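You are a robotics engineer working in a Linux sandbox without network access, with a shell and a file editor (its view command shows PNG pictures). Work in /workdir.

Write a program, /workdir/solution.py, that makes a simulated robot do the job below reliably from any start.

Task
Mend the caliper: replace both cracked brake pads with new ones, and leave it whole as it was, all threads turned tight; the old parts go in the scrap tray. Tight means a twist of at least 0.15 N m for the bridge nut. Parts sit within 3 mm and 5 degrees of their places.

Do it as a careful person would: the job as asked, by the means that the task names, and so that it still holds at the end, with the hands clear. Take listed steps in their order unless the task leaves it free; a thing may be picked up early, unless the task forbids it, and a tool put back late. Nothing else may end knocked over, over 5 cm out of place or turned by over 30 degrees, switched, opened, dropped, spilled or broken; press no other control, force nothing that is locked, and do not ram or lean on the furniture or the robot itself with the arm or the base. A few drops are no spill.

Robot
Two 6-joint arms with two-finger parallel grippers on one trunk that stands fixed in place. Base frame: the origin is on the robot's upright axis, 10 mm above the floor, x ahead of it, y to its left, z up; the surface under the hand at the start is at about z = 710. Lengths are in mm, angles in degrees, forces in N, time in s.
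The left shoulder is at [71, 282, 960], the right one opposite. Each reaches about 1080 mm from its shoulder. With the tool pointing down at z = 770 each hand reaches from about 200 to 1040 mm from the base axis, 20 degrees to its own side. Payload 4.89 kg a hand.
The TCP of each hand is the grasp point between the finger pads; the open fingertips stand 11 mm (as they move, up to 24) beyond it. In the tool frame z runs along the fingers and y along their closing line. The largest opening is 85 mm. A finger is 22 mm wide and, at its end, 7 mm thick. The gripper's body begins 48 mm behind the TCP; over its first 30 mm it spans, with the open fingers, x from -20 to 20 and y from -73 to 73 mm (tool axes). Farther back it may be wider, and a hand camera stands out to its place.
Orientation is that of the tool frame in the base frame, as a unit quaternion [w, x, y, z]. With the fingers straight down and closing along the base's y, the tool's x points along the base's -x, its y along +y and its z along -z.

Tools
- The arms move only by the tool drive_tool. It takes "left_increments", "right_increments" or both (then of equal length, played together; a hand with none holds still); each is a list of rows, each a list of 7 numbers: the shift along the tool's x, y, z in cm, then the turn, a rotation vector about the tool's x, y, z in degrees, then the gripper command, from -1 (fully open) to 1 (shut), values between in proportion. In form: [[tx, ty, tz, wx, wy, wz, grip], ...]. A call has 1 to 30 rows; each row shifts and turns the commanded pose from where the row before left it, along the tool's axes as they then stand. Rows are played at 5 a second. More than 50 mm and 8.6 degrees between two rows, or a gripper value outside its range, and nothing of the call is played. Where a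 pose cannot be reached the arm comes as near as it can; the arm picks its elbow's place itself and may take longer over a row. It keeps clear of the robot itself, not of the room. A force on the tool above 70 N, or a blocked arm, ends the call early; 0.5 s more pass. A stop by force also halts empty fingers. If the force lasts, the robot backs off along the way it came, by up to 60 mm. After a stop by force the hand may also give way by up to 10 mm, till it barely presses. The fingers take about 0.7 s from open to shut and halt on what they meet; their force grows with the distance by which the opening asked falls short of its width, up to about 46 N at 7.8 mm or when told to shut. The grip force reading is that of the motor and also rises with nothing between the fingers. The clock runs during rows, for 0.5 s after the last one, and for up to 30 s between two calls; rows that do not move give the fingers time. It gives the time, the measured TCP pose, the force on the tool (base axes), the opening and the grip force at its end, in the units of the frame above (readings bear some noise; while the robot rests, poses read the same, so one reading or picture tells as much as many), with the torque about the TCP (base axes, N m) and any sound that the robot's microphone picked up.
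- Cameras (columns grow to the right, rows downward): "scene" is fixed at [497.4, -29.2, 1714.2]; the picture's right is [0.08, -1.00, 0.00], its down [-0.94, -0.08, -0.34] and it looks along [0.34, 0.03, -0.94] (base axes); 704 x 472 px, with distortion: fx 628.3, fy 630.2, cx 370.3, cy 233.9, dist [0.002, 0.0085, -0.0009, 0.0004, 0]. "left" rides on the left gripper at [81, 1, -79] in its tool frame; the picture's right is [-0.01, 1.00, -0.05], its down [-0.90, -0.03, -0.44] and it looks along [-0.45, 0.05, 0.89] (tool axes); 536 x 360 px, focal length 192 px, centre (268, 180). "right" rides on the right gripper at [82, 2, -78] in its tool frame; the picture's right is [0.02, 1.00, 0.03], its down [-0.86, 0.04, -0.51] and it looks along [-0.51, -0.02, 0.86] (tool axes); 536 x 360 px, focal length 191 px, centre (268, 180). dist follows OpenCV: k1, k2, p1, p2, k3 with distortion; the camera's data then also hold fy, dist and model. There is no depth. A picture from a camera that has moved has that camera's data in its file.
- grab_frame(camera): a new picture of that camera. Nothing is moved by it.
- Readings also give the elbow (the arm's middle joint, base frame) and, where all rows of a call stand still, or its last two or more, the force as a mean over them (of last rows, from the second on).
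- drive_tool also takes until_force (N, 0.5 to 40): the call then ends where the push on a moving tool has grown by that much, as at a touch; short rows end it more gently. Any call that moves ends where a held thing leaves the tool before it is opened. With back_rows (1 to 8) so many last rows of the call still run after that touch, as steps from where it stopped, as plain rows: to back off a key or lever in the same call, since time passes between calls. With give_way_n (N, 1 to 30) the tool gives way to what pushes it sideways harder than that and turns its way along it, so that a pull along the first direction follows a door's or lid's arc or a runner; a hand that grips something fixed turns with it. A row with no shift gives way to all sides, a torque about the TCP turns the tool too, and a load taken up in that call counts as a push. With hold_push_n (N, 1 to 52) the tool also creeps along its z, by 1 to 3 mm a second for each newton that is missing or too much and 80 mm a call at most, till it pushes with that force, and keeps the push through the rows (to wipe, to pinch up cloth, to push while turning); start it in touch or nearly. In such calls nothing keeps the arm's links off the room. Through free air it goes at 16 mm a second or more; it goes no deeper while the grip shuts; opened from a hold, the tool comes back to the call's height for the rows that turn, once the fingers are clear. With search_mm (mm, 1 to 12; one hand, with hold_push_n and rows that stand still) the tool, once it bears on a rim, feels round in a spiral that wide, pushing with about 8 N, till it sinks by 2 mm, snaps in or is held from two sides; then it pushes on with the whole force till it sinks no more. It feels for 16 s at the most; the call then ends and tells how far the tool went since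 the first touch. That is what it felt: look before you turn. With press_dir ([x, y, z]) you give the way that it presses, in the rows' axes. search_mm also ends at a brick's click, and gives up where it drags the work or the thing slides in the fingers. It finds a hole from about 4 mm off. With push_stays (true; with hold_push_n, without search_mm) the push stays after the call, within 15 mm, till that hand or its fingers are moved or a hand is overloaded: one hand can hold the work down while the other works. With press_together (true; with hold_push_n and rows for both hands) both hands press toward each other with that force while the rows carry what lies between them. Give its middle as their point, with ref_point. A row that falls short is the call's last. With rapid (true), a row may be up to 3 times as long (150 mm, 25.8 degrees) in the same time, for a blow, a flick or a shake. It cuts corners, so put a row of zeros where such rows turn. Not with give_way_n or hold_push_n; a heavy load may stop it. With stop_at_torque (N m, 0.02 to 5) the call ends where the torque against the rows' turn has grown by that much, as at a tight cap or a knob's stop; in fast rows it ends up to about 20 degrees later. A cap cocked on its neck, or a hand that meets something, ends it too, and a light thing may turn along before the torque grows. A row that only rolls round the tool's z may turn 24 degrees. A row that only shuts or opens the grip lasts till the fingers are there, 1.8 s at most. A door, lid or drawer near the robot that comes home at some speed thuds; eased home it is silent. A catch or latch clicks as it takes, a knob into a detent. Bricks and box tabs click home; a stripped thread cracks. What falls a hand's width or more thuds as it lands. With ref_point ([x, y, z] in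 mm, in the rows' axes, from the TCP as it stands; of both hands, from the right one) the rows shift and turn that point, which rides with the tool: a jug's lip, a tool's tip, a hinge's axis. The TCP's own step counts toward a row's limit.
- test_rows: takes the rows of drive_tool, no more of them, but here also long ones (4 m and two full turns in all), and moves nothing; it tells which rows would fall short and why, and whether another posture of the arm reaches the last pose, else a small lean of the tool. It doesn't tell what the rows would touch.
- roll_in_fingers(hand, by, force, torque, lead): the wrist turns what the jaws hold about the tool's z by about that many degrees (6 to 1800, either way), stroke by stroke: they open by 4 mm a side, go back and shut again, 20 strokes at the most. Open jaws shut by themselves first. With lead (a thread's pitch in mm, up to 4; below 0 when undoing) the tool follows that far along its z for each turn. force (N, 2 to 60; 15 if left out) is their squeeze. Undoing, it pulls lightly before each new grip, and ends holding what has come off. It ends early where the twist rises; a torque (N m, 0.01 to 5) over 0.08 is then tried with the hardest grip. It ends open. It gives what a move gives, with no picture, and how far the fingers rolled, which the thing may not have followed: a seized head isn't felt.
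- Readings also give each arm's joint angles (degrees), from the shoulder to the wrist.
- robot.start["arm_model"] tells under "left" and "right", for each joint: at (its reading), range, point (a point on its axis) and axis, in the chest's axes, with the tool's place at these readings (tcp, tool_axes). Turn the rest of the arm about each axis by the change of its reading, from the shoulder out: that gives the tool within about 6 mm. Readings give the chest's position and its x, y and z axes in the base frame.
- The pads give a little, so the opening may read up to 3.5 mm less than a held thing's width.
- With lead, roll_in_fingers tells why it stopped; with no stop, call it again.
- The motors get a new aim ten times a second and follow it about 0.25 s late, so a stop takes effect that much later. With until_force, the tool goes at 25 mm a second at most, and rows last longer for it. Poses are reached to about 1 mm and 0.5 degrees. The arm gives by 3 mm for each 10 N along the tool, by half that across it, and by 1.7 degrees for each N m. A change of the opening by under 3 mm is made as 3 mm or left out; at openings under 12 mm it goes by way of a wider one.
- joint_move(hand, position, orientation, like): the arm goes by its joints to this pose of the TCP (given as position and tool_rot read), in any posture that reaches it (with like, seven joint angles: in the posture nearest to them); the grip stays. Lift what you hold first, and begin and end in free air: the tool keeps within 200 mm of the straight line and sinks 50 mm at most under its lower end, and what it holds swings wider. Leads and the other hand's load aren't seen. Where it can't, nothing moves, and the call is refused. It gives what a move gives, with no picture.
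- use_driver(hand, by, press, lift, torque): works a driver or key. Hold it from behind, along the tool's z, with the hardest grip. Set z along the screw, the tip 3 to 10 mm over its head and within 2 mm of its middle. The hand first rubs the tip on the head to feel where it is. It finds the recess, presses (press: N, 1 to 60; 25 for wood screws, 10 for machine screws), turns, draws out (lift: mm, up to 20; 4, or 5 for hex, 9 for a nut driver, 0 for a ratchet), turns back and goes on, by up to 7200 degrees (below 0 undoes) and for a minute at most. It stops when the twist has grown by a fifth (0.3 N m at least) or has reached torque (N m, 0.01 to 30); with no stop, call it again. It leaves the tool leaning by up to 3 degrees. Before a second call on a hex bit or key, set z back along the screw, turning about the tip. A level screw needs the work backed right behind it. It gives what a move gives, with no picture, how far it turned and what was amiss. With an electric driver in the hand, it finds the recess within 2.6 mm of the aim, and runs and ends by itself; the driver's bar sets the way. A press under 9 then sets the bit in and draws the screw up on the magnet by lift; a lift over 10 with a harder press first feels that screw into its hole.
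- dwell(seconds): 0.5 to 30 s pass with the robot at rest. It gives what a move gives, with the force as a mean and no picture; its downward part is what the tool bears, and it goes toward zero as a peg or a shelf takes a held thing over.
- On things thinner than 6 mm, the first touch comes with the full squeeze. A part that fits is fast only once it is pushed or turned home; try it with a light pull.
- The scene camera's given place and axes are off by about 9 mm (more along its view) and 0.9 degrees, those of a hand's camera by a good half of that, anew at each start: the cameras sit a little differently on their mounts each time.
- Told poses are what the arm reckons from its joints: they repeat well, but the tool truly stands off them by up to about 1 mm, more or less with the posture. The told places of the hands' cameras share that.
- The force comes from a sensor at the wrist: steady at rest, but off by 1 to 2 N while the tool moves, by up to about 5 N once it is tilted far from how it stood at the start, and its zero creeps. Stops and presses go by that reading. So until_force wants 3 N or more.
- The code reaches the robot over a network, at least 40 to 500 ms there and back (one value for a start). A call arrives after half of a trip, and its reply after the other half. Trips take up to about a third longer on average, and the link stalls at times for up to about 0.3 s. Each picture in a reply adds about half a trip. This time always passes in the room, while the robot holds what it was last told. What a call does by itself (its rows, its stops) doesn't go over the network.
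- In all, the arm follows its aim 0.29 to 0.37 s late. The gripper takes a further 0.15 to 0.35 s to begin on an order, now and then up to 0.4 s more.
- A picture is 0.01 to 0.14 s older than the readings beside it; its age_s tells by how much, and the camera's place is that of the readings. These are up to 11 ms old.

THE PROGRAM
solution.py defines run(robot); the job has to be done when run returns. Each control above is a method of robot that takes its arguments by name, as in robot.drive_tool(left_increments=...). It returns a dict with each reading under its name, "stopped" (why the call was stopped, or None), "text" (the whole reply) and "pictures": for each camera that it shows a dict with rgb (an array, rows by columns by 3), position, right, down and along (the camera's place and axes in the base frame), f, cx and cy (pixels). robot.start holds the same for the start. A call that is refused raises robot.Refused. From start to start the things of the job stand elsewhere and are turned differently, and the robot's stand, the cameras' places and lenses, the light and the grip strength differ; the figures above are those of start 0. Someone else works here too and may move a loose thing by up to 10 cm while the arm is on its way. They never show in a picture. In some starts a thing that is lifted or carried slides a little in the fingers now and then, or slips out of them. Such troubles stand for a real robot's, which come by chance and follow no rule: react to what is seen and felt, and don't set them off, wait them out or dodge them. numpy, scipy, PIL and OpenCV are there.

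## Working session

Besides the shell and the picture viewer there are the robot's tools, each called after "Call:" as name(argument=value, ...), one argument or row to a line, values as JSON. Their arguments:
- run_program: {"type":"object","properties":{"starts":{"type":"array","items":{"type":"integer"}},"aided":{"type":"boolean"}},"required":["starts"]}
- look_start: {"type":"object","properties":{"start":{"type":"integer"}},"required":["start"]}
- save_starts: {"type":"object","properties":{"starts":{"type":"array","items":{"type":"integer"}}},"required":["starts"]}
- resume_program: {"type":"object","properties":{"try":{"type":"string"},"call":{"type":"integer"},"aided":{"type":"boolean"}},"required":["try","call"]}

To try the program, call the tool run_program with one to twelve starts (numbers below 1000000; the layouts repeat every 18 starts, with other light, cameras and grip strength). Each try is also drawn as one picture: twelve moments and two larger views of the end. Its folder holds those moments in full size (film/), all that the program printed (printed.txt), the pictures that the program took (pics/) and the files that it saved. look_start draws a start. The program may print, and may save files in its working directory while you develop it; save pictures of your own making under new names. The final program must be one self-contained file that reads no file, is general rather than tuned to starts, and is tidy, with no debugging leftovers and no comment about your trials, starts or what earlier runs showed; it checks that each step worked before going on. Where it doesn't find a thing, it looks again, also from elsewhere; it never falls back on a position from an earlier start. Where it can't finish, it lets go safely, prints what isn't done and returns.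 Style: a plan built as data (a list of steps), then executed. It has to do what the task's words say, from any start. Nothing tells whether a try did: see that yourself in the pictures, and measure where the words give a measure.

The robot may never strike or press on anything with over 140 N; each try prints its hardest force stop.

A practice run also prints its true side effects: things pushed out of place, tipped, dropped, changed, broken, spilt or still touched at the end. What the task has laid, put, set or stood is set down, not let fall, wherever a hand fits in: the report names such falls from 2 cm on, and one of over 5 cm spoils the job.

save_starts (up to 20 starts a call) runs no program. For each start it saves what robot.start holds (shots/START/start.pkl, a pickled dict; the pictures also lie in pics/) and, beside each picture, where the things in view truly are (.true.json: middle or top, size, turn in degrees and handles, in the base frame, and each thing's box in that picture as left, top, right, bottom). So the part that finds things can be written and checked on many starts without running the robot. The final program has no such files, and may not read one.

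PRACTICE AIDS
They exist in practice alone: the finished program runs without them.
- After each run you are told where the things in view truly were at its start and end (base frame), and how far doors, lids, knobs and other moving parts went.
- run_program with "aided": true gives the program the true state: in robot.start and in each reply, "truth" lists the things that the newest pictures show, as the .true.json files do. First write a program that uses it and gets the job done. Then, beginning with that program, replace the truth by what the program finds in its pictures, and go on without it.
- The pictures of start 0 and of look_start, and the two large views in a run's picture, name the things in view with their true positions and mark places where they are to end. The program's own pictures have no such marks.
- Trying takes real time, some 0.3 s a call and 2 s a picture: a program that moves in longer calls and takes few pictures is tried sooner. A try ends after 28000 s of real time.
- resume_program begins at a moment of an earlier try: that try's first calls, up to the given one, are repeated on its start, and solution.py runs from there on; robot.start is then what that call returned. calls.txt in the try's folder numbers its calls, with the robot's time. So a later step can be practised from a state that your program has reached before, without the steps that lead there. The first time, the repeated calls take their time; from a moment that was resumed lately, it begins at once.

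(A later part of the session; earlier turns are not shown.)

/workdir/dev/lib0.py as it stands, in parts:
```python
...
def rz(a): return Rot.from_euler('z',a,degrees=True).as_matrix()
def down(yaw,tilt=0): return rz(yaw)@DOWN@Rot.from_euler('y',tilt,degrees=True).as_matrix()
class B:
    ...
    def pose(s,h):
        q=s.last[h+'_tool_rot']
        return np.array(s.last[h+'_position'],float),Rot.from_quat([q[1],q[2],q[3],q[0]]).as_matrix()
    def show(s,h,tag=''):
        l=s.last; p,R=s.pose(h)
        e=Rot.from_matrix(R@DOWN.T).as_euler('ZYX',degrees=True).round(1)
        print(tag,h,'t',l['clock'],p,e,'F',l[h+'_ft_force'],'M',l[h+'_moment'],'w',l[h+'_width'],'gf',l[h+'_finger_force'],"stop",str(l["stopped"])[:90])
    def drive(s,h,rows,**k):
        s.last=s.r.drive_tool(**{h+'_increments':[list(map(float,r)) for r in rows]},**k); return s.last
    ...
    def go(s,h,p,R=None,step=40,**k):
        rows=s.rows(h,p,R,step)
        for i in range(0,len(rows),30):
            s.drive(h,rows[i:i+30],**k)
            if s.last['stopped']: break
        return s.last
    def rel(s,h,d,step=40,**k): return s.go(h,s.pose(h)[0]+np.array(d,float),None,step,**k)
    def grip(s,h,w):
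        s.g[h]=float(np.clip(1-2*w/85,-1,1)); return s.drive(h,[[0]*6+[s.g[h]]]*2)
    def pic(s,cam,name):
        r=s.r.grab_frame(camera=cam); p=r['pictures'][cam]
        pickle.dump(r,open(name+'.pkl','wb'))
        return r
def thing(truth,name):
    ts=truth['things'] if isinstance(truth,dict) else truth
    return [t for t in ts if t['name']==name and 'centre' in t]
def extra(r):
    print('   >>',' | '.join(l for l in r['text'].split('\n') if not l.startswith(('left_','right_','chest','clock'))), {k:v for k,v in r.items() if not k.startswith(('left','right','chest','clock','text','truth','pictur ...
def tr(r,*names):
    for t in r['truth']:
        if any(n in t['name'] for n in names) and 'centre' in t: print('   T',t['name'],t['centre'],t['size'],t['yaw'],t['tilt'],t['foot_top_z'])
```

View /workdir/dev/a.png

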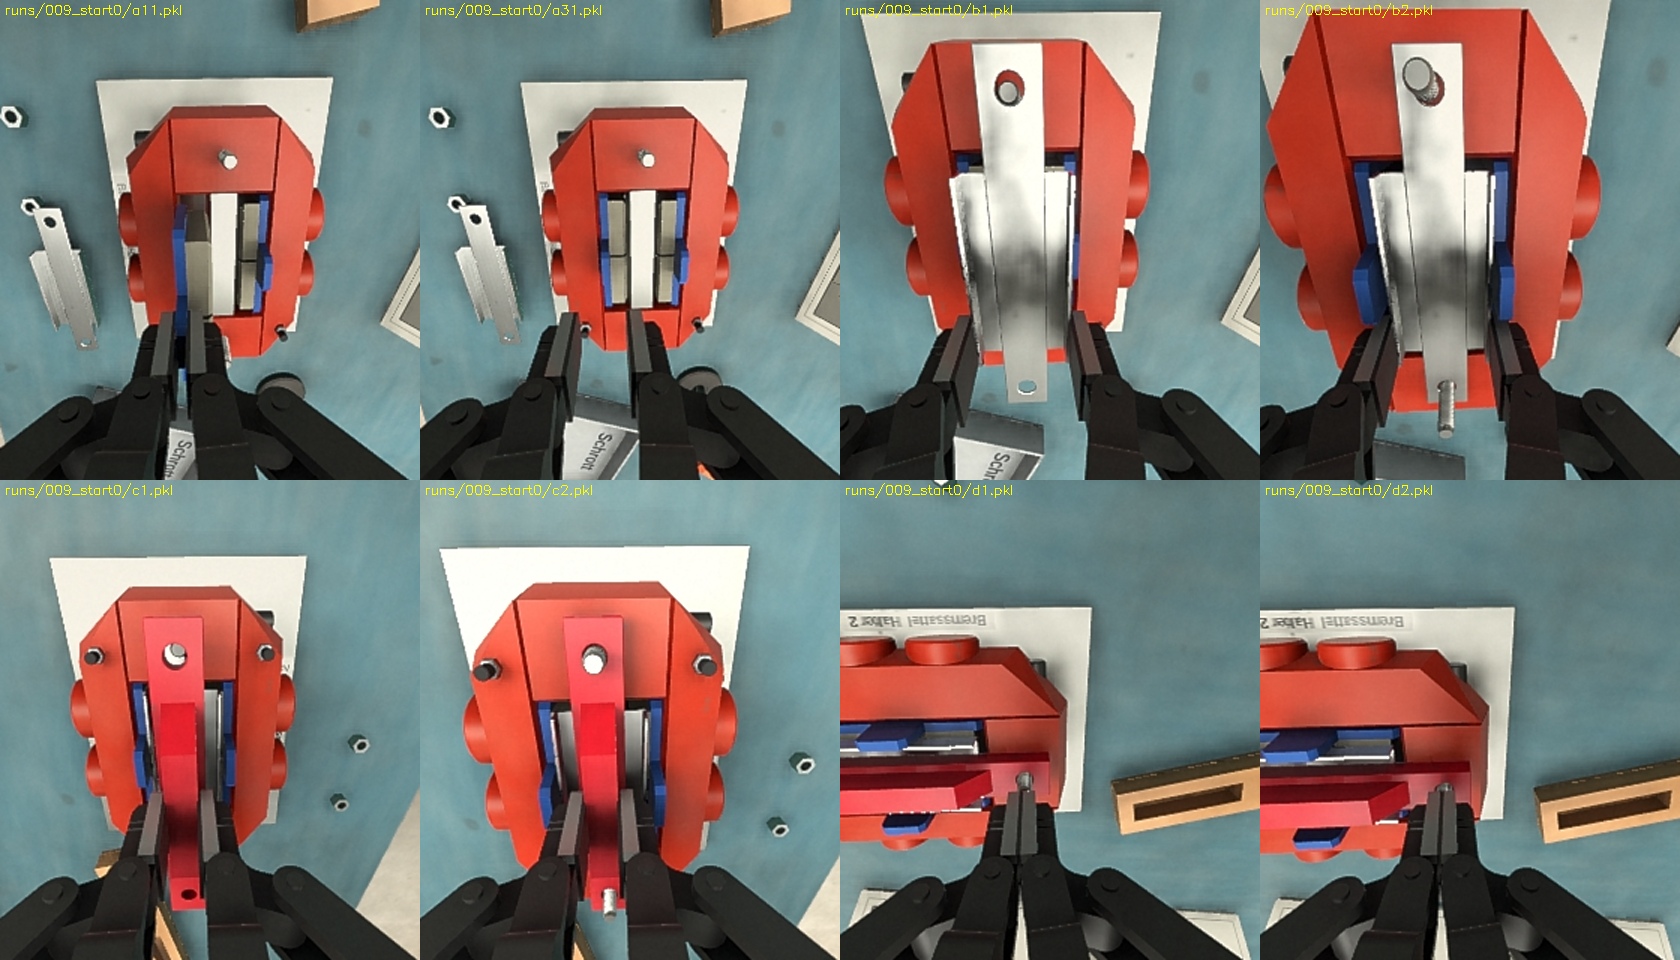

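```bash
cd /workdir && tail -1 runs/009_start0/calls.txt; python3 -c "
import pickle
r=pickle.load(open('runs/009_start0/d1.pkl','rb')); print(r.keys(), {k:v for k,v in r['pictures']['left'].items() if k!='rgb'})"
cat dev/lib0.py > solution.py; cat >> solution.py <<'E'
def run(robot):
    b=B(robot)
    h='left'
    C=np.array([823.4,26.2,0]); u=rz(5)@[1,0,0]; v=rz(5)@[0,1,0]
    Z=np.array([0,0,1.])
    b.rel(h,[0,0,50]); b.grip(h,26)
    def P(tag): print(tag,b.last['clock'],b.last[h+'_position'],b.last[h+'_tool_rot'],b.last[h+'_ft_force'])
    def dw(): b.last=robot.dwell(seconds=0.5); P('   dwell')
    P('0'); dw(); dw()
    for d in (0,0,0.03,0.03,0.03,-0.03,-0.03,-0.03,1,-1):
        b.drive(h,[[d,0,0,0,0,0,b.g[h]]]); P('row %g'%d); dw()
    b.go(h,[643,190,865],down(4)); b.go(h,[643,190,736],step=15); b.grip(h,0); b.show(h); b.rel(h,[0,0,120])
    b.go(h,C+63.2*v+855*Z,down(5));b.go(h,C+63.2*v+835*Z,down(5))
    b.rel(h,[0,0,-20],step=1,until_force=4); b.show(h,'touch');r=b.pic(h,'d2'); tr(r,'nut')
    for i in range(5):
        b.last=robot.roll_in_fingers(hand=h,by=1800,force=25,lead=1.25,torque=0.3); b.show(h,'roll'); extra(b.last); r=b.pic(h,'e%d'%i); tr(r,'nut')
        if b.last['stopped']: break
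E
```

```text
220 721.0 s grab_frame
dict_keys(['stopped', 'text', 'taken', 'truth', 'pictures']) {'position': array([738.2,  84. , 915.6]), 'right': array([-0.0835,  0.995 ,  0.054 ]), 'down': array([0.8958, 0.0512, 0.4417]), 'along': array([ 0.4367,  0.0852, -0.8956]), 'f': 192.1, 'cx': 268.0, 'cy': 180.0, 'age_s': 0.042}
```

Call:
resume_program(
  try="009_start0",
  call=220,
  aided=true,
)

```text
start 0: the program ran to its end; ended at 933 s after 38 calls; force stops 0; side effects: the hand isn't clear of caliper bridge; picture: runs/010_start0/film.png
truly, at the start (base frame, mm): new brake pad middle [869.0, 220.0, 750.0], turned -74.0 degrees; new brake pad middle [840.0, 320.0, 750.0], turned -74.0 degrees; pad spring middle [823.0, 26.0, 781.0], turned -85.0 degrees; caliper bridge middle [823.0, 26.0, 790.0], turned -85.0 degrees; bridge nut middle [818.0, 89.0, 793.0], turned -85.0 degrees; bridge nut middle [829.0, -37.0, 793.0], turned -85.0 degrees; cracked brake pad middle [842.0, 28.0, 761.0], turned -85.0 degrees; cracked brake pad middle [805.0, 25.0, 761.0], turned 95.0 degrees; scrap tray top [749.0, -273.0, 714.0], turned -109.0 degrees; pad rack middle [854.0, 270.0, 721.0], turned -74.0 degrees; scrap tray middle [749.0, -273.0, 727.0], turned -109.0 degrees; socket wrench middle [913.0, -163.0, 770.0], turned -39.0 degrees; brake caliper middle [823.0, 26.0, 756.0], turned -85.0 degrees
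truly, at the end (base frame, mm): new brake pad middle [842.0, 27.0, 761.0], turned -85.0 degrees; new brake pad middle [805.0, 25.0, 761.0], turned 95.0 degrees; pad spring middle [824.0, 26.0, 781.0], turned -85.0 degrees; caliper bridge middle [823.0, 26.0, 790.0], turned -85.0 degrees; bridge nut middle [818.0, 90.0, 794.0], turned -14.0 degrees; bridge nut middle [680.0, 39.0, 715.0], turned 95.0 degrees; cracked brake pad middle [805.0, 449.0, 745.0], turned 90.0 degrees; scrap tray top [749.0, -273.0, 714.0], turned -109.0 degrees; brake caliper middle [823.0, 27.0, 756.0], turned -85.0 degrees; pad rack middle [854.0, 270.0, 721.0], turned -74.0 degrees; socket wrench middle [913.0, -163.0, 770.0], turned -39.0 degrees; leaflet middle [1108.0, 130.0, 837.0], turned -95.0 degrees; wrench stand middle [913.0, -163.0, 722.0], turned -39.0 degrees; scrap tray middle [749.0, -273.0, 727.0], turned -109.0 degrees
[817.1, 89.4, 875.3] [-0.002, -0.045, 0.999, 0.0] [0.4, 0.4, -0.6]
row -0.03 738.7 [817.1, 89.4, 875.3] [-0.002, -0.045, 0.999, 0.0] [0.1, 0.5, -0.7]
   dwell 739.9 [817.1, 89.4, 875.3] [-0.002, -0.045, 0.999, 0.0] [0.3, 0.4, -0.7]
row -0.03 740.9 [817.1, 89.4, 875.3] [-0.002, -0.045, 0.999, 0.0] [0.4, 0.3, -0.8]
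   dwell 742.1 [817.1, 89.4, 875.3] [-0.002, -0.045, 0.999, 0.0] [0.3, 0.3, -0.8]
row -0.03 743.1 [818.3, 89.3, 875.1] [-0.002, -0.045, 0.999, 0.0] [0.3, 0.8, -0.2]
   dwell 744.3 [818.2, 89.3, 875.2] [-0.002, -0.045, 0.999, 0.0] [0.1, 0.5, -0.2]
row 1 745.3 [807.6, 88.6, 874.7] [-0.002, -0.045, 0.999, 0.0] [0.2, 0.5, -0.4]
   dwell 746.6 [807.8, 88.6, 874.9] [-0.002, -0.045, 0.999, 0.0] [0.1, 0.4, -0.2]
row -1 747.6 [817.6, 89.2, 875.5] [-0.002, -0.045, 0.999, 0.0] [0.1, 0.4, -0.3]
   dwell 748.8 [817.6, 89.4, 875.3] [-0.002, -0.045, 0.999, 0.0] [0.1, 0.4, 0.2]
 left t 755.0 [642.9 190.8 736.9] [ 4.2  0.  -0.2] F [0.3, 0.6, 0.3] M [-0.06, 0.06, 0.04] w 12.1 gf 45.6 stop None
touch left t 762.3 [818.6  89.7 827.8] [ 4.8 -0.2 -0.2] F [-0.6, 0.6, 0.6] M [-0.11, -0.01, 0.03] w 12.1 gf 46.1 stop stopped in row 11 (left hand): the force on the tool changed by as much as was asked; the 
   T bridge nut [819.0, 90.0, 806.0] [12.0, 14.0, 10.0] 95.0 0 [801.0, 811.0]
   T bridge nut [680.0, 39.0, 715.0] [12.0, 14.0, 10.0] 95.0 0 [710.0, 720.0]
roll left t 825.2 [818.3  88.8 825.3] [-177.2    0.3    0.4] F [0.2, 0.8, -0.4] M [-0.11, 0.04, 0.02] w 19.2 gf 0.0 stop None
   >> fingers rolled: 890.0 | strokes: 7 {'fingers rolled': 890.0, 'strokes': 7}
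   T bridge nut [818.0, 89.0, 797.0] [12.0, 14.0, 10.0] -85.0 0 [792.0, 803.0]
   T bridge nut [680.0, 39.0, 715.0] [12.0, 14.0, 10.0] 95.0 0 [710.0, 720.0]
roll left t 903.2 [817.4  90.1 822.7] [-81.4  -1.2   0.3] F [0.7, 0.0, -0.1] M [0.0, 0.1, 0.01] w 18.0 gf 0.1 stop None
   >> fingers rolled: 840.0 | strokes: 7 {'fingers rolled': 840.0, 'strokes': 7}
   T bridge nut [818.0, 90.0, 795.0] [12.0, 14.0, 10.0] 132.0 0 [790.0, 800.0]
   T bridge nut [680.0, 39.0, 715.0] [12.0, 14.0, 10.0] 95.0 0 [710.0, 720.0]
roll left t 932.4 [817.9  90.3 825.4] [ 0.2 -0.7 -1. ] F [-0.1, 0.7, -0.3] M [-0.1, 0.0, 0.02] w 0.0 gf 37.0 stop the grip shut on nothing
   >> fingers rolled: 157.0 | strokes: 2 | stopped: the grip shut on nothing {'fingers rolled': 157.0, 'strokes': 2}
   T bridge nut [818.0, 90.0, 794.0] [12.0, 14.0, 10.0] -14.0 0 [789.0, 799.0]
   T bridge nut [680.0, 39.0, 715.0] [12.0, 14.0, 10.0] 95.0 0 [710.0, 720.0]
```

```bash
cd /workdir; R=runs/010_start0; head -23 $R/printed.txt | cut -c1-150; tail -12 $R/calls.txt
```

```text
0 724.2 [818.2, 89.1, 875.4] [-0.002, -0.045, 0.999, 0.0] [0.3, 0.6, -0.4]
   dwell 725.4 [818.2, 89.1, 875.4] [-0.002, -0.045, 0.999, 0.0] [0.3, 0.5, -0.3]
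   dwell 726.6 [818.2, 89.1, 875.4] [-0.002, -0.045, 0.999, 0.0] [0.4, 0.6, -0.3]
row 0 727.6 [818.2, 89.1, 875.4] [-0.002, -0.045, 0.999, 0.0] [0.3, 0.9, -0.2]
   dwell 728.8 [818.2, 89.1, 875.4] [-0.002, -0.045, 0.999, 0.0] [0.1, 0.8, -0.3]
row 0 729.8 [818.2, 89.1, 875.4] [-0.002, -0.045, 0.999, 0.0] [0.3, 0.6, -0.5]
   dwell 731.0 [818.2, 89.1, 875.4] [-0.002, -0.045, 0.999, 0.0] [0.3, 0.6, -0.6]
row 0.03 732.0 [818.2, 89.1, 875.4] [-0.002, -0.045, 0.999, 0.0] [0.2, 0.8, -0.6]
   dwell 733.2 [818.2, 89.1, 875.4] [-0.002, -0.045, 0.999, 0.0] [0.0, 0.6, -0.7]
row 0.03 734.3 [817.1, 89.3, 875.3] [-0.002, -0.045, 0.999, 0.0] [0.4, 0.2, -0.6]
   dwell 735.5 [817.1, 89.4, 875.3] [-0.002, -0.045, 0.999, 0.0] [0.3, 0.5, -0.7]
row 0.03 736.5 [817.1, 89.4, 875.3] [-0.002, -0.045, 0.999, 0.0] [0.0, 0.6, -0.8]
   dwell 737.7 [817.1, 89.4, 875.3] [-0.002, -0.045, 0.999, 0.0] [0.4, 0.4, -0.6]
row -0.03 738.7 [817.1, 89.4, 875.3] [-0.002, -0.045, 0.999, 0.0] [0.1, 0.5, -0.7]
   dwell 739.9 [817.1, 89.4, 875.3] [-0.002, -0.045, 0.999, 0.0] [0.3, 0.4, -0.7]
row -0.03 740.9 [817.1, 89.4, 875.3] [-0.002, -0.045, 0.999, 0.0] [0.4, 0.3, -0.8]
   dwell 742.1 [817.1, 89.4, 875.3] [-0.002, -0.045, 0.999, 0.0] [0.3, 0.3, -0.8]
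row -0.03 743.1 [818.3, 89.3, 875.1] [-0.002, -0.045, 0.999, 0.0] [0.3, 0.8, -0.2]
   dwell 744.3 [818.2, 89.3, 875.2] [-0.002, -0.045, 0.999, 0.0] [0.1, 0.5, -0.2]
row 1 745.3 [807.6, 88.6, 874.7] [-0.002, -0.045, 0.999, 0.0] [0.2, 0.5, -0.4]
   dwell 746.6 [807.8, 88.6, 874.9] [-0.002, -0.045, 0.999, 0.0] [0.1, 0.4, -0.2]
row -1 747.6 [817.6, 89.2, 875.5] [-0.002, -0.045, 0.999, 0.0] [0.1, 0.4, -0.3]
   dwell 748.8 [817.6, 89.4, 875.3] [-0.002, -0.045, 0.999, 0.0] [0.1, 0.4, 0.2]
247 755.0 s drive_tool
248 756.4 s drive_tool
249 758.4 s drive_tool
250 759.5 s drive_tool
251 762.3 s drive_tool
252 762.5 s grab_frame
253 825.2 s roll_in_fingers
254 825.4 s grab_frame
255 903.2 s roll_in_fingers
256 903.5 s grab_frame
257 932.4 s roll_in_fingers
258 932.6 s grab_frame
```

```bash
cd /workdir && cat dev/lib0.py > solution.py; cat >> solution.py <<'E'
def run(robot):
    b=B(robot)
    h='left'
    N=np.array([817.9,89.6,0]);Z=np.array([0,0,1.])
    b.rel(h,[0,0,20]); b.grip(h,22)
    b.go(h,N+845*Z,down(136)); b.go(h,N+813.5*Z,down(136),step=8); b.show(h); b.grip(h,0); b.show(h)
    b.drive(h,[[0,0,10/360*.125,0,0,10,1]]*29,stop_at_torque=0.15); b.show(h); extra(b.last)
    r=b.pic(h,'a'); tr(r,'nut','caliper')
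    for i in range(9):
        b.drive(h,[[0,0,0,0,0,2,1]]*2+[[0]*6+[1]]*3); b.show(h)
        if abs(b.last[h+'_moment'][2])>.6: break
    r=b.pic(h,'a'); tr(r,'nut','caliper')
E
```

```text
(no output)
```

Call:
resume_program(
  try="010_start0",
  call=258,
  aided=true,
)

```text
start 0: the program ran to its end; ended at 969 s after 17 calls; force stops 0; side effects: caliper bridge is still touched; caliper nut0 is still touched; picture: runs/011_start0/film.png
truly, at the start (base frame, mm): new brake pad middle [869.0, 220.0, 750.0], turned -74.0 degrees; new brake pad middle [840.0, 320.0, 750.0], turned -74.0 degrees; pad spring middle [823.0, 26.0, 781.0], turned -85.0 degrees; caliper bridge middle [823.0, 26.0, 790.0], turned -85.0 degrees; bridge nut middle [818.0, 89.0, 793.0], turned -85.0 degrees; bridge nut middle [829.0, -37.0, 793.0], turned -85.0 degrees; cracked brake pad middle [842.0, 28.0, 761.0], turned -85.0 degrees; cracked brake pad middle [805.0, 25.0, 761.0], turned 95.0 degrees; scrap tray top [749.0, -273.0, 714.0], turned -109.0 degrees; pad rack middle [854.0, 270.0, 721.0], turned -74.0 degrees; scrap tray middle [749.0, -273.0, 727.0], turned -109.0 degrees; socket wrench middle [913.0, -163.0, 770.0], turned -39.0 degrees; brake caliper middle [823.0, 26.0, 756.0], turned -85.0 degrees
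truly, at the end (base frame, mm): new brake pad middle [842.0, 27.0, 761.0], turned -85.0 degrees; new brake pad middle [805.0, 25.0, 761.0], turned 95.0 degrees; pad spring middle [824.0, 26.0, 781.0], turned -85.0 degrees; caliper bridge middle [822.0, 26.0, 790.0], turned -85.0 degrees; bridge nut middle [818.0, 90.0, 793.0], turned 21.0 degrees; bridge nut middle [680.0, 39.0, 715.0], turned 95.0 degrees; cracked brake pad middle [725.0, 450.0, 745.0], turned -90.0 degrees; cracked brake pad middle [805.0, 449.0, 745.0], turned 90.0 degrees; scrap tray top [749.0, -273.0, 714.0], turned -109.0 degrees; brake caliper middle [823.0, 27.0, 756.0], turned -85.0 degrees; pad rack middle [854.0, 270.0, 721.0], turned -74.0 degrees; socket wrench middle [913.0, -163.0, 770.0], turned -39.0 degrees; leaflet middle [1108.0, 130.0, 837.0], turned -95.0 degrees; wrench stand middle [913.0, -163.0, 722.0], turned -39.0 degrees; scrap tray middle [749.0, -273.0, 727.0], turned -109.0 degrees
 left t 941.8 [818.1  90.4 813.3] [135.7  -0.1   0.4] F [0.6, 0.5, -0.2] M [-0.07, 0.09, 0.03] w 21.9 gf 0.1 stop None
 left t 943.7 [817.7  89.9 813.5] [135.7  -0.4   0.2] F [0.1, 0.6, 0.1] M [-0.09, 0.04, 0.02] w 12.1 gf 45.0 stop None
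 left t 951.2 [817.3  89.5 812.5] [-154.     0.    -0.1] F [1.8, -2.5, -0.2] M [-0.06, 0.08, 0.03] w 12.1 gf 45.5 stop None
   >> left joints allow a turn about the tool's z of: [30.0, -310.0] {}
   T caliper bridge [823.0, 26.0, 790.0] [153.0, 20.0, 26.0] -85.0 0 [777.0, 803.0]
   T bridge nut [818.0, 90.0, 793.0] [12.0, 14.0, 10.0] 56.0 0 [788.0, 798.0]
   T bridge nut [680.0, 39.0, 715.0] [12.0, 14.0, 10.0] 95.0 0 [710.0, 720.0]
   T brake caliper [823.0, 27.0, 756.0] [214.0, 158.0, 91.0] -85.0 0 [710.0, 801.0]
 left t 953.4 [817.3  89.5 812.5] [-158.2    0.    -0.1] F [1.4, -2.1, -0.1] M [-0.1, 0.06, 0.07] w 12.1 gf 45.8 stop None
 left t 956.0 [817.3  89.5 812.5] [-162.2    0.    -0.1] F [0.3, 0.1, -2.9] M [-0.04, 0.03, 0.03] w 12.1 gf 45.7 stop None
 left t 957.9 [817.3  89.6 812.5] [-166.1    0.     0. ] F [-0.2, 0.2, -3.4] M [-0.03, 0.08, 0.07] w 12.1 gf 45.7 stop None
 left t 959.7 [817.2  89.6 812.5] [-170.    0.    0.] F [-0.5, 0.3, -3.4] M [-0.03, 0.02, 0.04] w 12.1 gf 45.8 stop None
 left t 961.5 [817.3  89.6 812.5] [-174.2   -0.1   -0. ] F [-0.8, 0.6, -3.2] M [-0.11, -0.01, 0.07] w 12.1 gf 45.7 stop None
 left t 963.3 [817.3  89.7 812.5] [-178.1   -0.1   -0. ] F [-0.9, 0.5, -3.4] M [-0.1, 0.0, 0.05] w 12.1 gf 45.3 stop None
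 left t 965.2 [817.3  89.7 812.5] [177.8   0.    0. ] F [-0.4, 0.6, -2.9] M [-0.1, 0.02, 0.04] w 12.1 gf 45.8 stop None
 left t 967.0 [817.3  89.7 812.5] [173.9   0.    0. ] F [-0.4, 0.5, -3.3] M [-0.07, 0.04, 0.05] w 12.1 gf 45.5 stop None
 left t 968.8 [817.3  89.6 812.5] [170.6  -0.   -0.3] F [-1.0, 3.7, -3.3] M [-0.27, 0.01, 0.08] w 12.1 gf 45.7 stop None
   T caliper bridge [822.0, 26.0, 790.0] [153.0, 20.0, 26.0] -85.0 0 [777.0, 803.0]
   T bridge nut [818.0, 90.0, 793.0] [12.0, 14.0, 10.0] 21.0 0 [788.0, 798.0]
   T bridge nut [680.0, 39.0, 715.0] [12.0, 14.0, 10.0] 95.0 0 [710.0, 720.0]
   T brake caliper [823.0, 27.0, 756.0] [214.0, 158.0, 91.0] -85.0 0 [710.0, 801.0]
```

```bash
cd /workdir && cat dev/lib0.py > solution.py; cat >> solution.py <<'E'
def run(robot):
    b=B(robot)
    h='left'
    N=np.array([817.7,89.7,0]);Z=np.array([0,0,1.])
    b.grip(h,20); b.rel(h,[0,0,2]); b.show(h)
    b.drive(h,[[0,0,0,0,0,-20,b.g[h]]]*15); b.show(h)
    b.grip(h,0); b.show(h)
    b.drive(h,[[0,0,5/360*.12,0,0,5,1]]*29,stop_at_torque=0.15); b.show(h); extra(b.last)
    r=b.pic(h,'a'); tr(r,'nut','caliper')
    for i in range(12):
        b.drive(h,[[0,0,0,0,0,2,1]]*2+[[0]*6+[1]]*3); b.show(h)
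        if abs(b.last[h+'_moment'][2])>.7: break
    r=b.pic(h,'a'); tr(r,'nut','caliper')
E
```

```text
(no output)
```

Call:
resume_program(
  try="011_start0",
  call=275,
  aided=true,
)

```text
start 0: the program ran to its end; ended at 1005 s after 19 calls; force stops 0; side effects: caliper nut0 is still touched; picture: runs/012_start0/film.png
truly, at the start (base frame, mm): new brake pad middle [869.0, 220.0, 750.0], turned -74.0 degrees; new brake pad middle [840.0, 320.0, 750.0], turned -74.0 degrees; pad spring middle [823.0, 26.0, 781.0], turned -85.0 degrees; caliper bridge middle [823.0, 26.0, 790.0], turned -85.0 degrees; bridge nut middle [818.0, 89.0, 793.0], turned -85.0 degrees; bridge nut middle [829.0, -37.0, 793.0], turned -85.0 degrees; cracked brake pad middle [842.0, 28.0, 761.0], turned -85.0 degrees; cracked brake pad middle [805.0, 25.0, 761.0], turned 95.0 degrees; scrap tray top [749.0, -273.0, 714.0], turned -109.0 degrees; pad rack middle [854.0, 270.0, 721.0], turned -74.0 degrees; scrap tray middle [749.0, -273.0, 727.0], turned -109.0 degrees; socket wrench middle [913.0, -163.0, 770.0], turned -39.0 degrees; brake caliper middle [823.0, 26.0, 756.0], turned -85.0 degrees
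truly, at the end (base frame, mm): new brake pad middle [842.0, 27.0, 761.0], turned -85.0 degrees; new brake pad middle [805.0, 25.0, 761.0], turned 95.0 degrees; pad spring middle [823.0, 26.0, 781.0], turned -85.0 degrees; caliper bridge middle [822.0, 26.0, 790.0], turned -85.0 degrees; bridge nut middle [818.0, 90.0, 793.0], turned -30.0 degrees; bridge nut middle [680.0, 39.0, 715.0], turned 95.0 degrees; cracked brake pad middle [725.0, 450.0, 745.0], turned -90.0 degrees; cracked brake pad middle [805.0, 449.0, 745.0], turned 90.0 degrees; scrap tray top [749.0, -273.0, 714.0], turned -109.0 degrees; brake caliper middle [823.0, 27.0, 756.0], turned -85.0 degrees; pad rack middle [854.0, 270.0, 721.0], turned -74.0 degrees; socket wrench middle [913.0, -163.0, 770.0], turned -39.0 degrees; leaflet middle [1108.0, 130.0, 837.0], turned -95.0 degrees; wrench stand middle [913.0, -163.0, 722.0], turned -39.0 degrees; scrap tray middle [749.0, -273.0, 727.0], turned -109.0 degrees
 [-1.9, 0.7, 0.2] M [-0.14, 0.13, 0.03] w 12.1 gf 45.5 stop None
 left t 982.7 [817.9  90.2 815.3] [87.6 -0.3  0.3] F [0.3, 0.5, 0.1] M [0.0, 0.09, -0.13] w 12.1 gf 45.0 stop stopped in row 6 (left hand): the torque grew by the amount asked; the commanded pose is n
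   >> left joints allow a turn about the tool's z of: [270.0, -70.0] | stopped in row 6 (left hand): the torque grew by the amount asked; the commanded pose is now the measured one {}
   T caliper bridge [822.0, 26.0, 790.0] [153.0, 20.0, 26.0] -85.0 0 [777.0, 803.0]
   T bridge nut [818.0, 90.0, 793.0] [12.0, 14.0, 10.0] -2.0 0 [788.0, 798.0]
   T bridge nut [680.0, 39.0, 715.0] [12.0, 14.0, 10.0] 95.0 0 [710.0, 720.0]
   T brake caliper [823.0, 27.0, 756.0] [214.0, 158.0, 91.0] -85.0 0 [710.0, 801.0]
 left t 984.8 [817.9  90.2 815.3] [84.3 -0.3  0.2] F [0.0, 1.1, 0.8] M [-0.15, 0.11, 0.2] w 12.1 gf 46.0 stop None
 left t 986.6 [817.9  90.2 815.3] [80.3 -0.5  0.2] F [0.9, 0.4, -0.2] M [-0.11, 0.09, 0.13] w 12.1 gf 45.9 stop None
 left t 988.5 [817.9  90.2 815.3] [76.6 -0.5  0.2] F [1.4, 0.1, -0.3] M [-0.21, -0.08, 0.18] w 12.4 gf 46.5 stop None
 left t 990.3 [818.   90.2 815.3] [72.4 -0.3  0.2] F [2.2, -0.1, -0.9] M [0.04, 0.21, 0.16] w 12.4 gf 45.7 stop None
 left t 992.1 [818.   90.2 815.3] [68.6 -0.4  0.2] F [-0.8, 1.4, 0.7] M [-0.09, 0.08, 0.29] w 12.4 gf 45.8 stop None
 left t 993.9 [818.2  90.2 815.3] [64.5 -0.4  0.2] F [0.8, 0.1, -0.3] M [-0.27, -0.07, 0.25] w 12.4 gf 45.7 stop None
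 left t 995.7 [818.3  90.2 815.2] [60.7 -0.1  0.4] F [-0.2, 1.4, 0.7] M [-0.16, 0.2, 0.32] w 12.4 gf 45.7 stop None
 left t 997.5 [818.4  90.3 815.2] [56.6 -0.2  0.3] F [1.5, 0.3, -0.5] M [0.06, 0.14, 0.25] w 12.8 gf 45.5 stop None
 left t 999.3 [818.4  90.3 815.2] [52.6 -0.3  0.3] F [4.7, -0.9, -0.4] M [0.13, 0.1, 0.24] w 13.3 gf 45.6 stop None
 left t 1001.2 [818.4  90.1 815.2] [48.5 -0.2  0.2] F [3.4, 0.4, 0.3] M [-0.15, 0.11, 0.26] w 13.3 gf 46.0 stop None
 left t 1003.0 [818.5  90.1 815.2] [44.4  0.1  0.3] F [1.1, 0.5, -0.3] M [0.06, 0.15, 0.25] w 13.6 gf 46.0 stop None
 left t 1004.8 [818.4  90.1 815.2] [40.3 -0.1  0.2] F [2.6, 0.2, 0.6] M [-0.15, 0.07, 0.25] w 13.6 gf 45.6 stop None
   T caliper bridge [822.0, 26.0, 790.0] [153.0, 20.0, 26.0] -85.0 0 [777.0, 803.0]
   T bridge nut [818.0, 90.0, 793.0] [12.0, 14.0, 10.0] -30.0 0 [788.0, 798.0]
   T bridge nut [680.0, 39.0, 715.0] [12.0, 14.0, 10.0] 95.0 0 [710.0, 720.0]
   T brake caliper [823.0, 27.0, 756.0] [214.0, 158.0, 91.0] -85.0 0 [710.0, 801.0]
```

```bash
cd /workdir && cat dev/lib0.py > solution.py; cat >> solution.py <<'E'
def run(robot):
    b=B(robot)
    h='left'
    def ny(): 
        r=b.pic(h,'a'); print('   nut',[t['yaw'] for t in thing(r['truth'],'bridge nut')][0], [(t['centre'],t['yaw']) for t in thing(r['truth'],'brake caliper')])
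    b.grip(h,20); b.rel(h,[0,0,0.8]); b.show(h)
    b.drive(h,[[0,0,0,0,0,-20,b.g[h]]]*15)
    b.grip(h,0); b.show(h)
    for i in range(7):
        b.drive(h,[[0,0,0,0,0,12,1]]); b.show(h); ny()
        m=[]
        for k in range(8):
            b.last=robot.dwell(seconds=0.5); m.append(b.last[h+'_moment'][2])
        print('   ',m,b.last[h+'_width'])
    ny()
    b.grip(h,20); b.drive(h,[[0,0,0,0,0,-15,b.g[h]]]*2)
    b.last=robot.roll_in_fingers(hand=h,by=180,force=60,lead=1.2,torque=0.5); b.show(h,'roll'); extra(b.last); ny()
E
```

```text
(no output)
```

Call:
resume_program(
  try="011_start0",
  call=275,
  aided=true,
)

```text
start 0: the program ran to its end; ended at 1071 s after 79 calls; force stops 0; side effects: the hand isn't clear of caliper bridge; picture: runs/013_start0/film.png
truly, at the start (base frame, mm): new brake pad middle [869.0, 220.0, 750.0], turned -74.0 degrees; new brake pad middle [840.0, 320.0, 750.0], turned -74.0 degrees; pad spring middle [823.0, 26.0, 781.0], turned -85.0 degrees; caliper bridge middle [823.0, 26.0, 790.0], turned -85.0 degrees; bridge nut middle [818.0, 89.0, 793.0], turned -85.0 degrees; bridge nut middle [829.0, -37.0, 793.0], turned -85.0 degrees; cracked brake pad middle [842.0, 28.0, 761.0], turned -85.0 degrees; cracked brake pad middle [805.0, 25.0, 761.0], turned 95.0 degrees; scrap tray top [749.0, -273.0, 714.0], turned -109.0 degrees; pad rack middle [854.0, 270.0, 721.0], turned -74.0 degrees; scrap tray middle [749.0, -273.0, 727.0], turned -109.0 degrees; socket wrench middle [913.0, -163.0, 770.0], turned -39.0 degrees; brake caliper middle [823.0, 26.0, 756.0], turned -85.0 degrees
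truly, at the end (base frame, mm): new brake pad middle [842.0, 27.0, 761.0], turned -85.0 degrees; new brake pad middle [804.0, 25.0, 761.0], turned 95.0 degrees; pad spring middle [823.0, 26.0, 781.0], turned -85.0 degrees; caliper bridge middle [822.0, 26.0, 790.0], turned -85.0 degrees; bridge nut middle [818.0, 90.0, 793.0], turned -31.0 degrees; bridge nut middle [680.0, 39.0, 715.0], turned 95.0 degrees; cracked brake pad middle [805.0, 449.0, 745.0], turned 90.0 degrees; scrap tray top [749.0, -273.0, 714.0], turned -109.0 degrees; brake caliper middle [823.0, 27.0, 756.0], turned -85.0 degrees; pad rack middle [854.0, 270.0, 721.0], turned -74.0 degrees; socket wrench middle [913.0, -163.0, 770.0], turned -39.0 degrees; leaflet middle [1108.0, 130.0, 837.0], turned -95.0 degrees; wrench stand middle [913.0, -163.0, 722.0], turned -39.0 degrees; scrap tray middle [749.0, -273.0, 727.0], turned -109.0 degrees
 left t 974.3 [817.6  90.  814.4] [170.6  -0.   -0.3] F [0.3, 0.9, -0.3] M [-0.12, 0.03, 0.04] w 20.1 gf 0.2 stop None
 left t 980.0 [817.5  90.9 814.1] [109.9  -0.2   0.5] F [-2.2, 0.2, 0.2] M [-0.15, 0.12, 0.04] w 12.1 gf 45.6 stop None
 left t 981.0 [817.7  90.9 814. ] [98.2 -0.2  0.5] F [-2.2, -0.1, -0.6] M [-0.13, 0.24, 0.07] w 12.1 gf 45.6 stop None
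   nut 9.0 [([823.0, 27.0, 756.0], -85.0)]
    [0.05, 0.05, 0.05, 0.03, 0.04, 0.04, 0.05, 0.03] 12.1
 left t 992.1 [818.   90.9 814. ] [86.2 -0.2  0.4] F [-1.1, 1.2, 0.4] M [-0.12, 0.09, 0.17] w 12.1 gf 46.1 stop None
   nut -3.0 [([823.0, 27.0, 756.0], -85.0)]
    [0.1, 0.09, 0.03, 0.08, 0.06, 0.06, 0.06, 0.09] 12.1
 left t 1003.1 [818.4  91.  813.9] [74.6 -0.1  0.2] F [1.8, -0.8, 0.0] M [0.05, 0.09, 0.27] w 12.4 gf 45.9 stop None
   nut -14.0 [([823.0, 27.0, 756.0], -85.0)]
    [0.18, 0.14, 0.16, 0.14, 0.13, 0.15, 0.14, 0.16] 12.4
 left t 1014.1 [818.7  91.1 813.9] [62.7 -0.1  0.1] F [2.5, 0.4, -0.7] M [0.05, 0.1, 0.48] w 12.4 gf 46.2 stop None
   nut -24.0 [([823.0, 27.0, 756.0], -85.0)]
    [0.22, 0.23, 0.19, 0.23, 0.19, 0.24, 0.19, 0.2] 12.4
 left t 1025.2 [818.8  90.9 813.8] [50.6 -0.1 -0. ] F [4.2, -0.6, -0.5] M [-0.15, -0.02, 0.47] w 13.3 gf 45.6 stop None
   nut -27.0 [([823.0, 27.0, 756.0], -85.0)]
    [0.2, 0.19, 0.17, 0.16, 0.17, 0.2, 0.17, 0.14] 13.3
 left t 1036.1 [818.6  90.5 813.8] [38.8  0.1 -0.1] F [5.4, -1.7, -0.6] M [-0.21, 0.02, 0.36] w 13.9 gf 45.9 stop None
   nut -28.0 [([823.0, 27.0, 756.0], -85.0)]
    [0.16, 0.17, 0.17, 0.12, 0.07, 0.12, 0.1, 0.14] 13.9
 left t 1047.0 [818.9  90.5 813.8] [26.5  0.2 -0.1] F [6.2, -3.1, -0.2] M [-0.13, 0.02, 0.24] w 13.9 gf 46.1 stop None
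   nut -28.0 [([823.0, 27.0, 756.0], -85.0)]
    [0.16, 0.03, 0.02, 0.0, 0.0, 0.0, 0.0, -0.02] 13.9
   nut -28.0 [([823.0, 27.0, 756.0], -85.0)]
roll left t 1071.0 [817.7  89.6 814.4] [-123.9    0.2   -0.1] F [0.5, 0.7, -0.3] M [-0.1, 0.08, 0.04] w 19.2 gf 0.1 stop None
   >> fingers rolled: 180.0 | strokes: 2 {'fingers rolled': 180.0, 'strokes': 2}
   nut -31.0 [([823.0, 27.0, 756.0], -85.0)]
```

```bash
cd /workdir && cat >> dev/lib0.py <<'E'
def stretch(h,p,R):
    sg=1 if h=='left' else -1
    z=R[:,2]; w=np.array(p)-242*z-[60,420*sg,960]
    az=np.arctan2(w[1],w[0])+sg*np.arcsin(134/np.hypot(w[0],w[1]))
    u=np.array([np.cos(az),np.sin(az),0]); a=np.array([-z[2],z@u]); a/=np.linalg.norm(a)
    return np.linalg.norm(np.array([w@u,w[2]])-100*a)
def view(h,target,yaw,dist,off=12,lean=0):
    sg=1 if h=='left' else -1
    target=np.array(target,float)
    out=target-[60,420*sg,0]; out[2]=0; out/=np.linalg.norm(out)
    for t in range(0,45,3):
        R=Rot.from_rotvec(np.radians(t)*np.cross(out,[0,0,1])).as_matrix()@down(yaw,lean)
        q=np.array([80,0,-79])+dist*np.array([-np.sin(np.radians(off)),0,np.cos(np.radians(off))])
        p=target-R@q
        p[2]=max(p[2],target[2]+65+t*.6)
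        if stretch(h,p,R)<795: break
    return p,R
E
cat dev/lib0.py > solution.py; cat >> solution.py <<'E'
def run(robot):
    b=B(robot); T={}
    def pic(h,name):
        r=robot.grab_frame(camera=h); r['read']={k:v for k,v in b.last.items() if k.startswith(h)}; pickle.dump(r,open(name+'.pkl','wb'))
        for n in set(t['name'] for t in r['truth']):
            if len(thing(r['truth'],n))>=len(T.get(n,[])): T[n]=thing(r['truth'],n)
        return r
    pickle.dump(robot.start,open('start.pkl','wb'))
    park={'left':[520,560,1030],'right':[520,-560,1030]}
    b.go('right',park['right'],down(0))
    for h in ('left','right'):
        sg=1 if h=='left' else -1
        for i,y in enumerate((420,120)):
            b.go(h,[690,y*sg,1030],down(0)); pic(h,'s_%s%d'%(h,i))
        c=T['brake caliper'][0]; C=np.array(c['centre']); C[2]=c['foot_top_z'][0]+70; y0=c['yaw']+90
        for i,(yaw,dist,off,lean) in enumerate(((0,220,12,0),(90,160,14,0),(150,150,12,0),(0,150,12,22),(0,170,10,-12),(-90,160,14,0))):
            p,R=view(h,C,y0+yaw*-sg,dist,off,lean); b.go(h,p,R); pic(h,'c_%s%d'%(h,i))
            if np.linalg.norm(b.pose(h)[0]-p)>2: print('short',h,i,b.pose(h)[0]-p,b.last['stopped'])
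        for n in T['bridge nut']:
            N=np.array(n['centre']); 
            if (N[1]>0)!=(sg>0): continue
            N[2]=n['foot_top_z'][0]+26
            b.grip(h,22); b.go(h,N+[0,0,50],down(y0)); b.go(h,N,step=10); b.grip(h,0); w=b.last[h+'_width']; m0=b.last[h+'_moment'][2]; ms=[]
            for k in range(4):
                b.drive(h,[[0,0,0,0,0,-5,1]]); ms.append(round(b.last[h+'_moment'][2]-m0,2))
            b.drive(h,[[0,0,0,0,0,-10,1]]*4)
            r=robot.grab_frame(camera=h)
            print(h,w,b.last[h+'_width'],b.last[h+'_finger_force'],ms,n['yaw']-c['yaw'],n['foot_top_z'][0]-c['foot_top_z'][1],[t['yaw']-c['yaw'] for t in thing(r['truth'],'bridge nut')])
            b.grip(h,22); b.rel(h,[0,0,60]); b.grip(h,85)
        b.rel(h,[0,0,40])
        if h=='left':
            for i,t in enumerate(T['new brake pad']):
                p,R=view(h,t['handles'][0],(t['yaw']+180)%180-180,150); b.go(h,p,R); pic(h,'p%d'%i)
        else:
            t=T['scrap tray'][0]; p,R=view(h,t['centre'],0,260); b.go(h,p,R); pic(h,'t')
        b.go(h,park[h],down(0))
E
```

```text
(no output)
```

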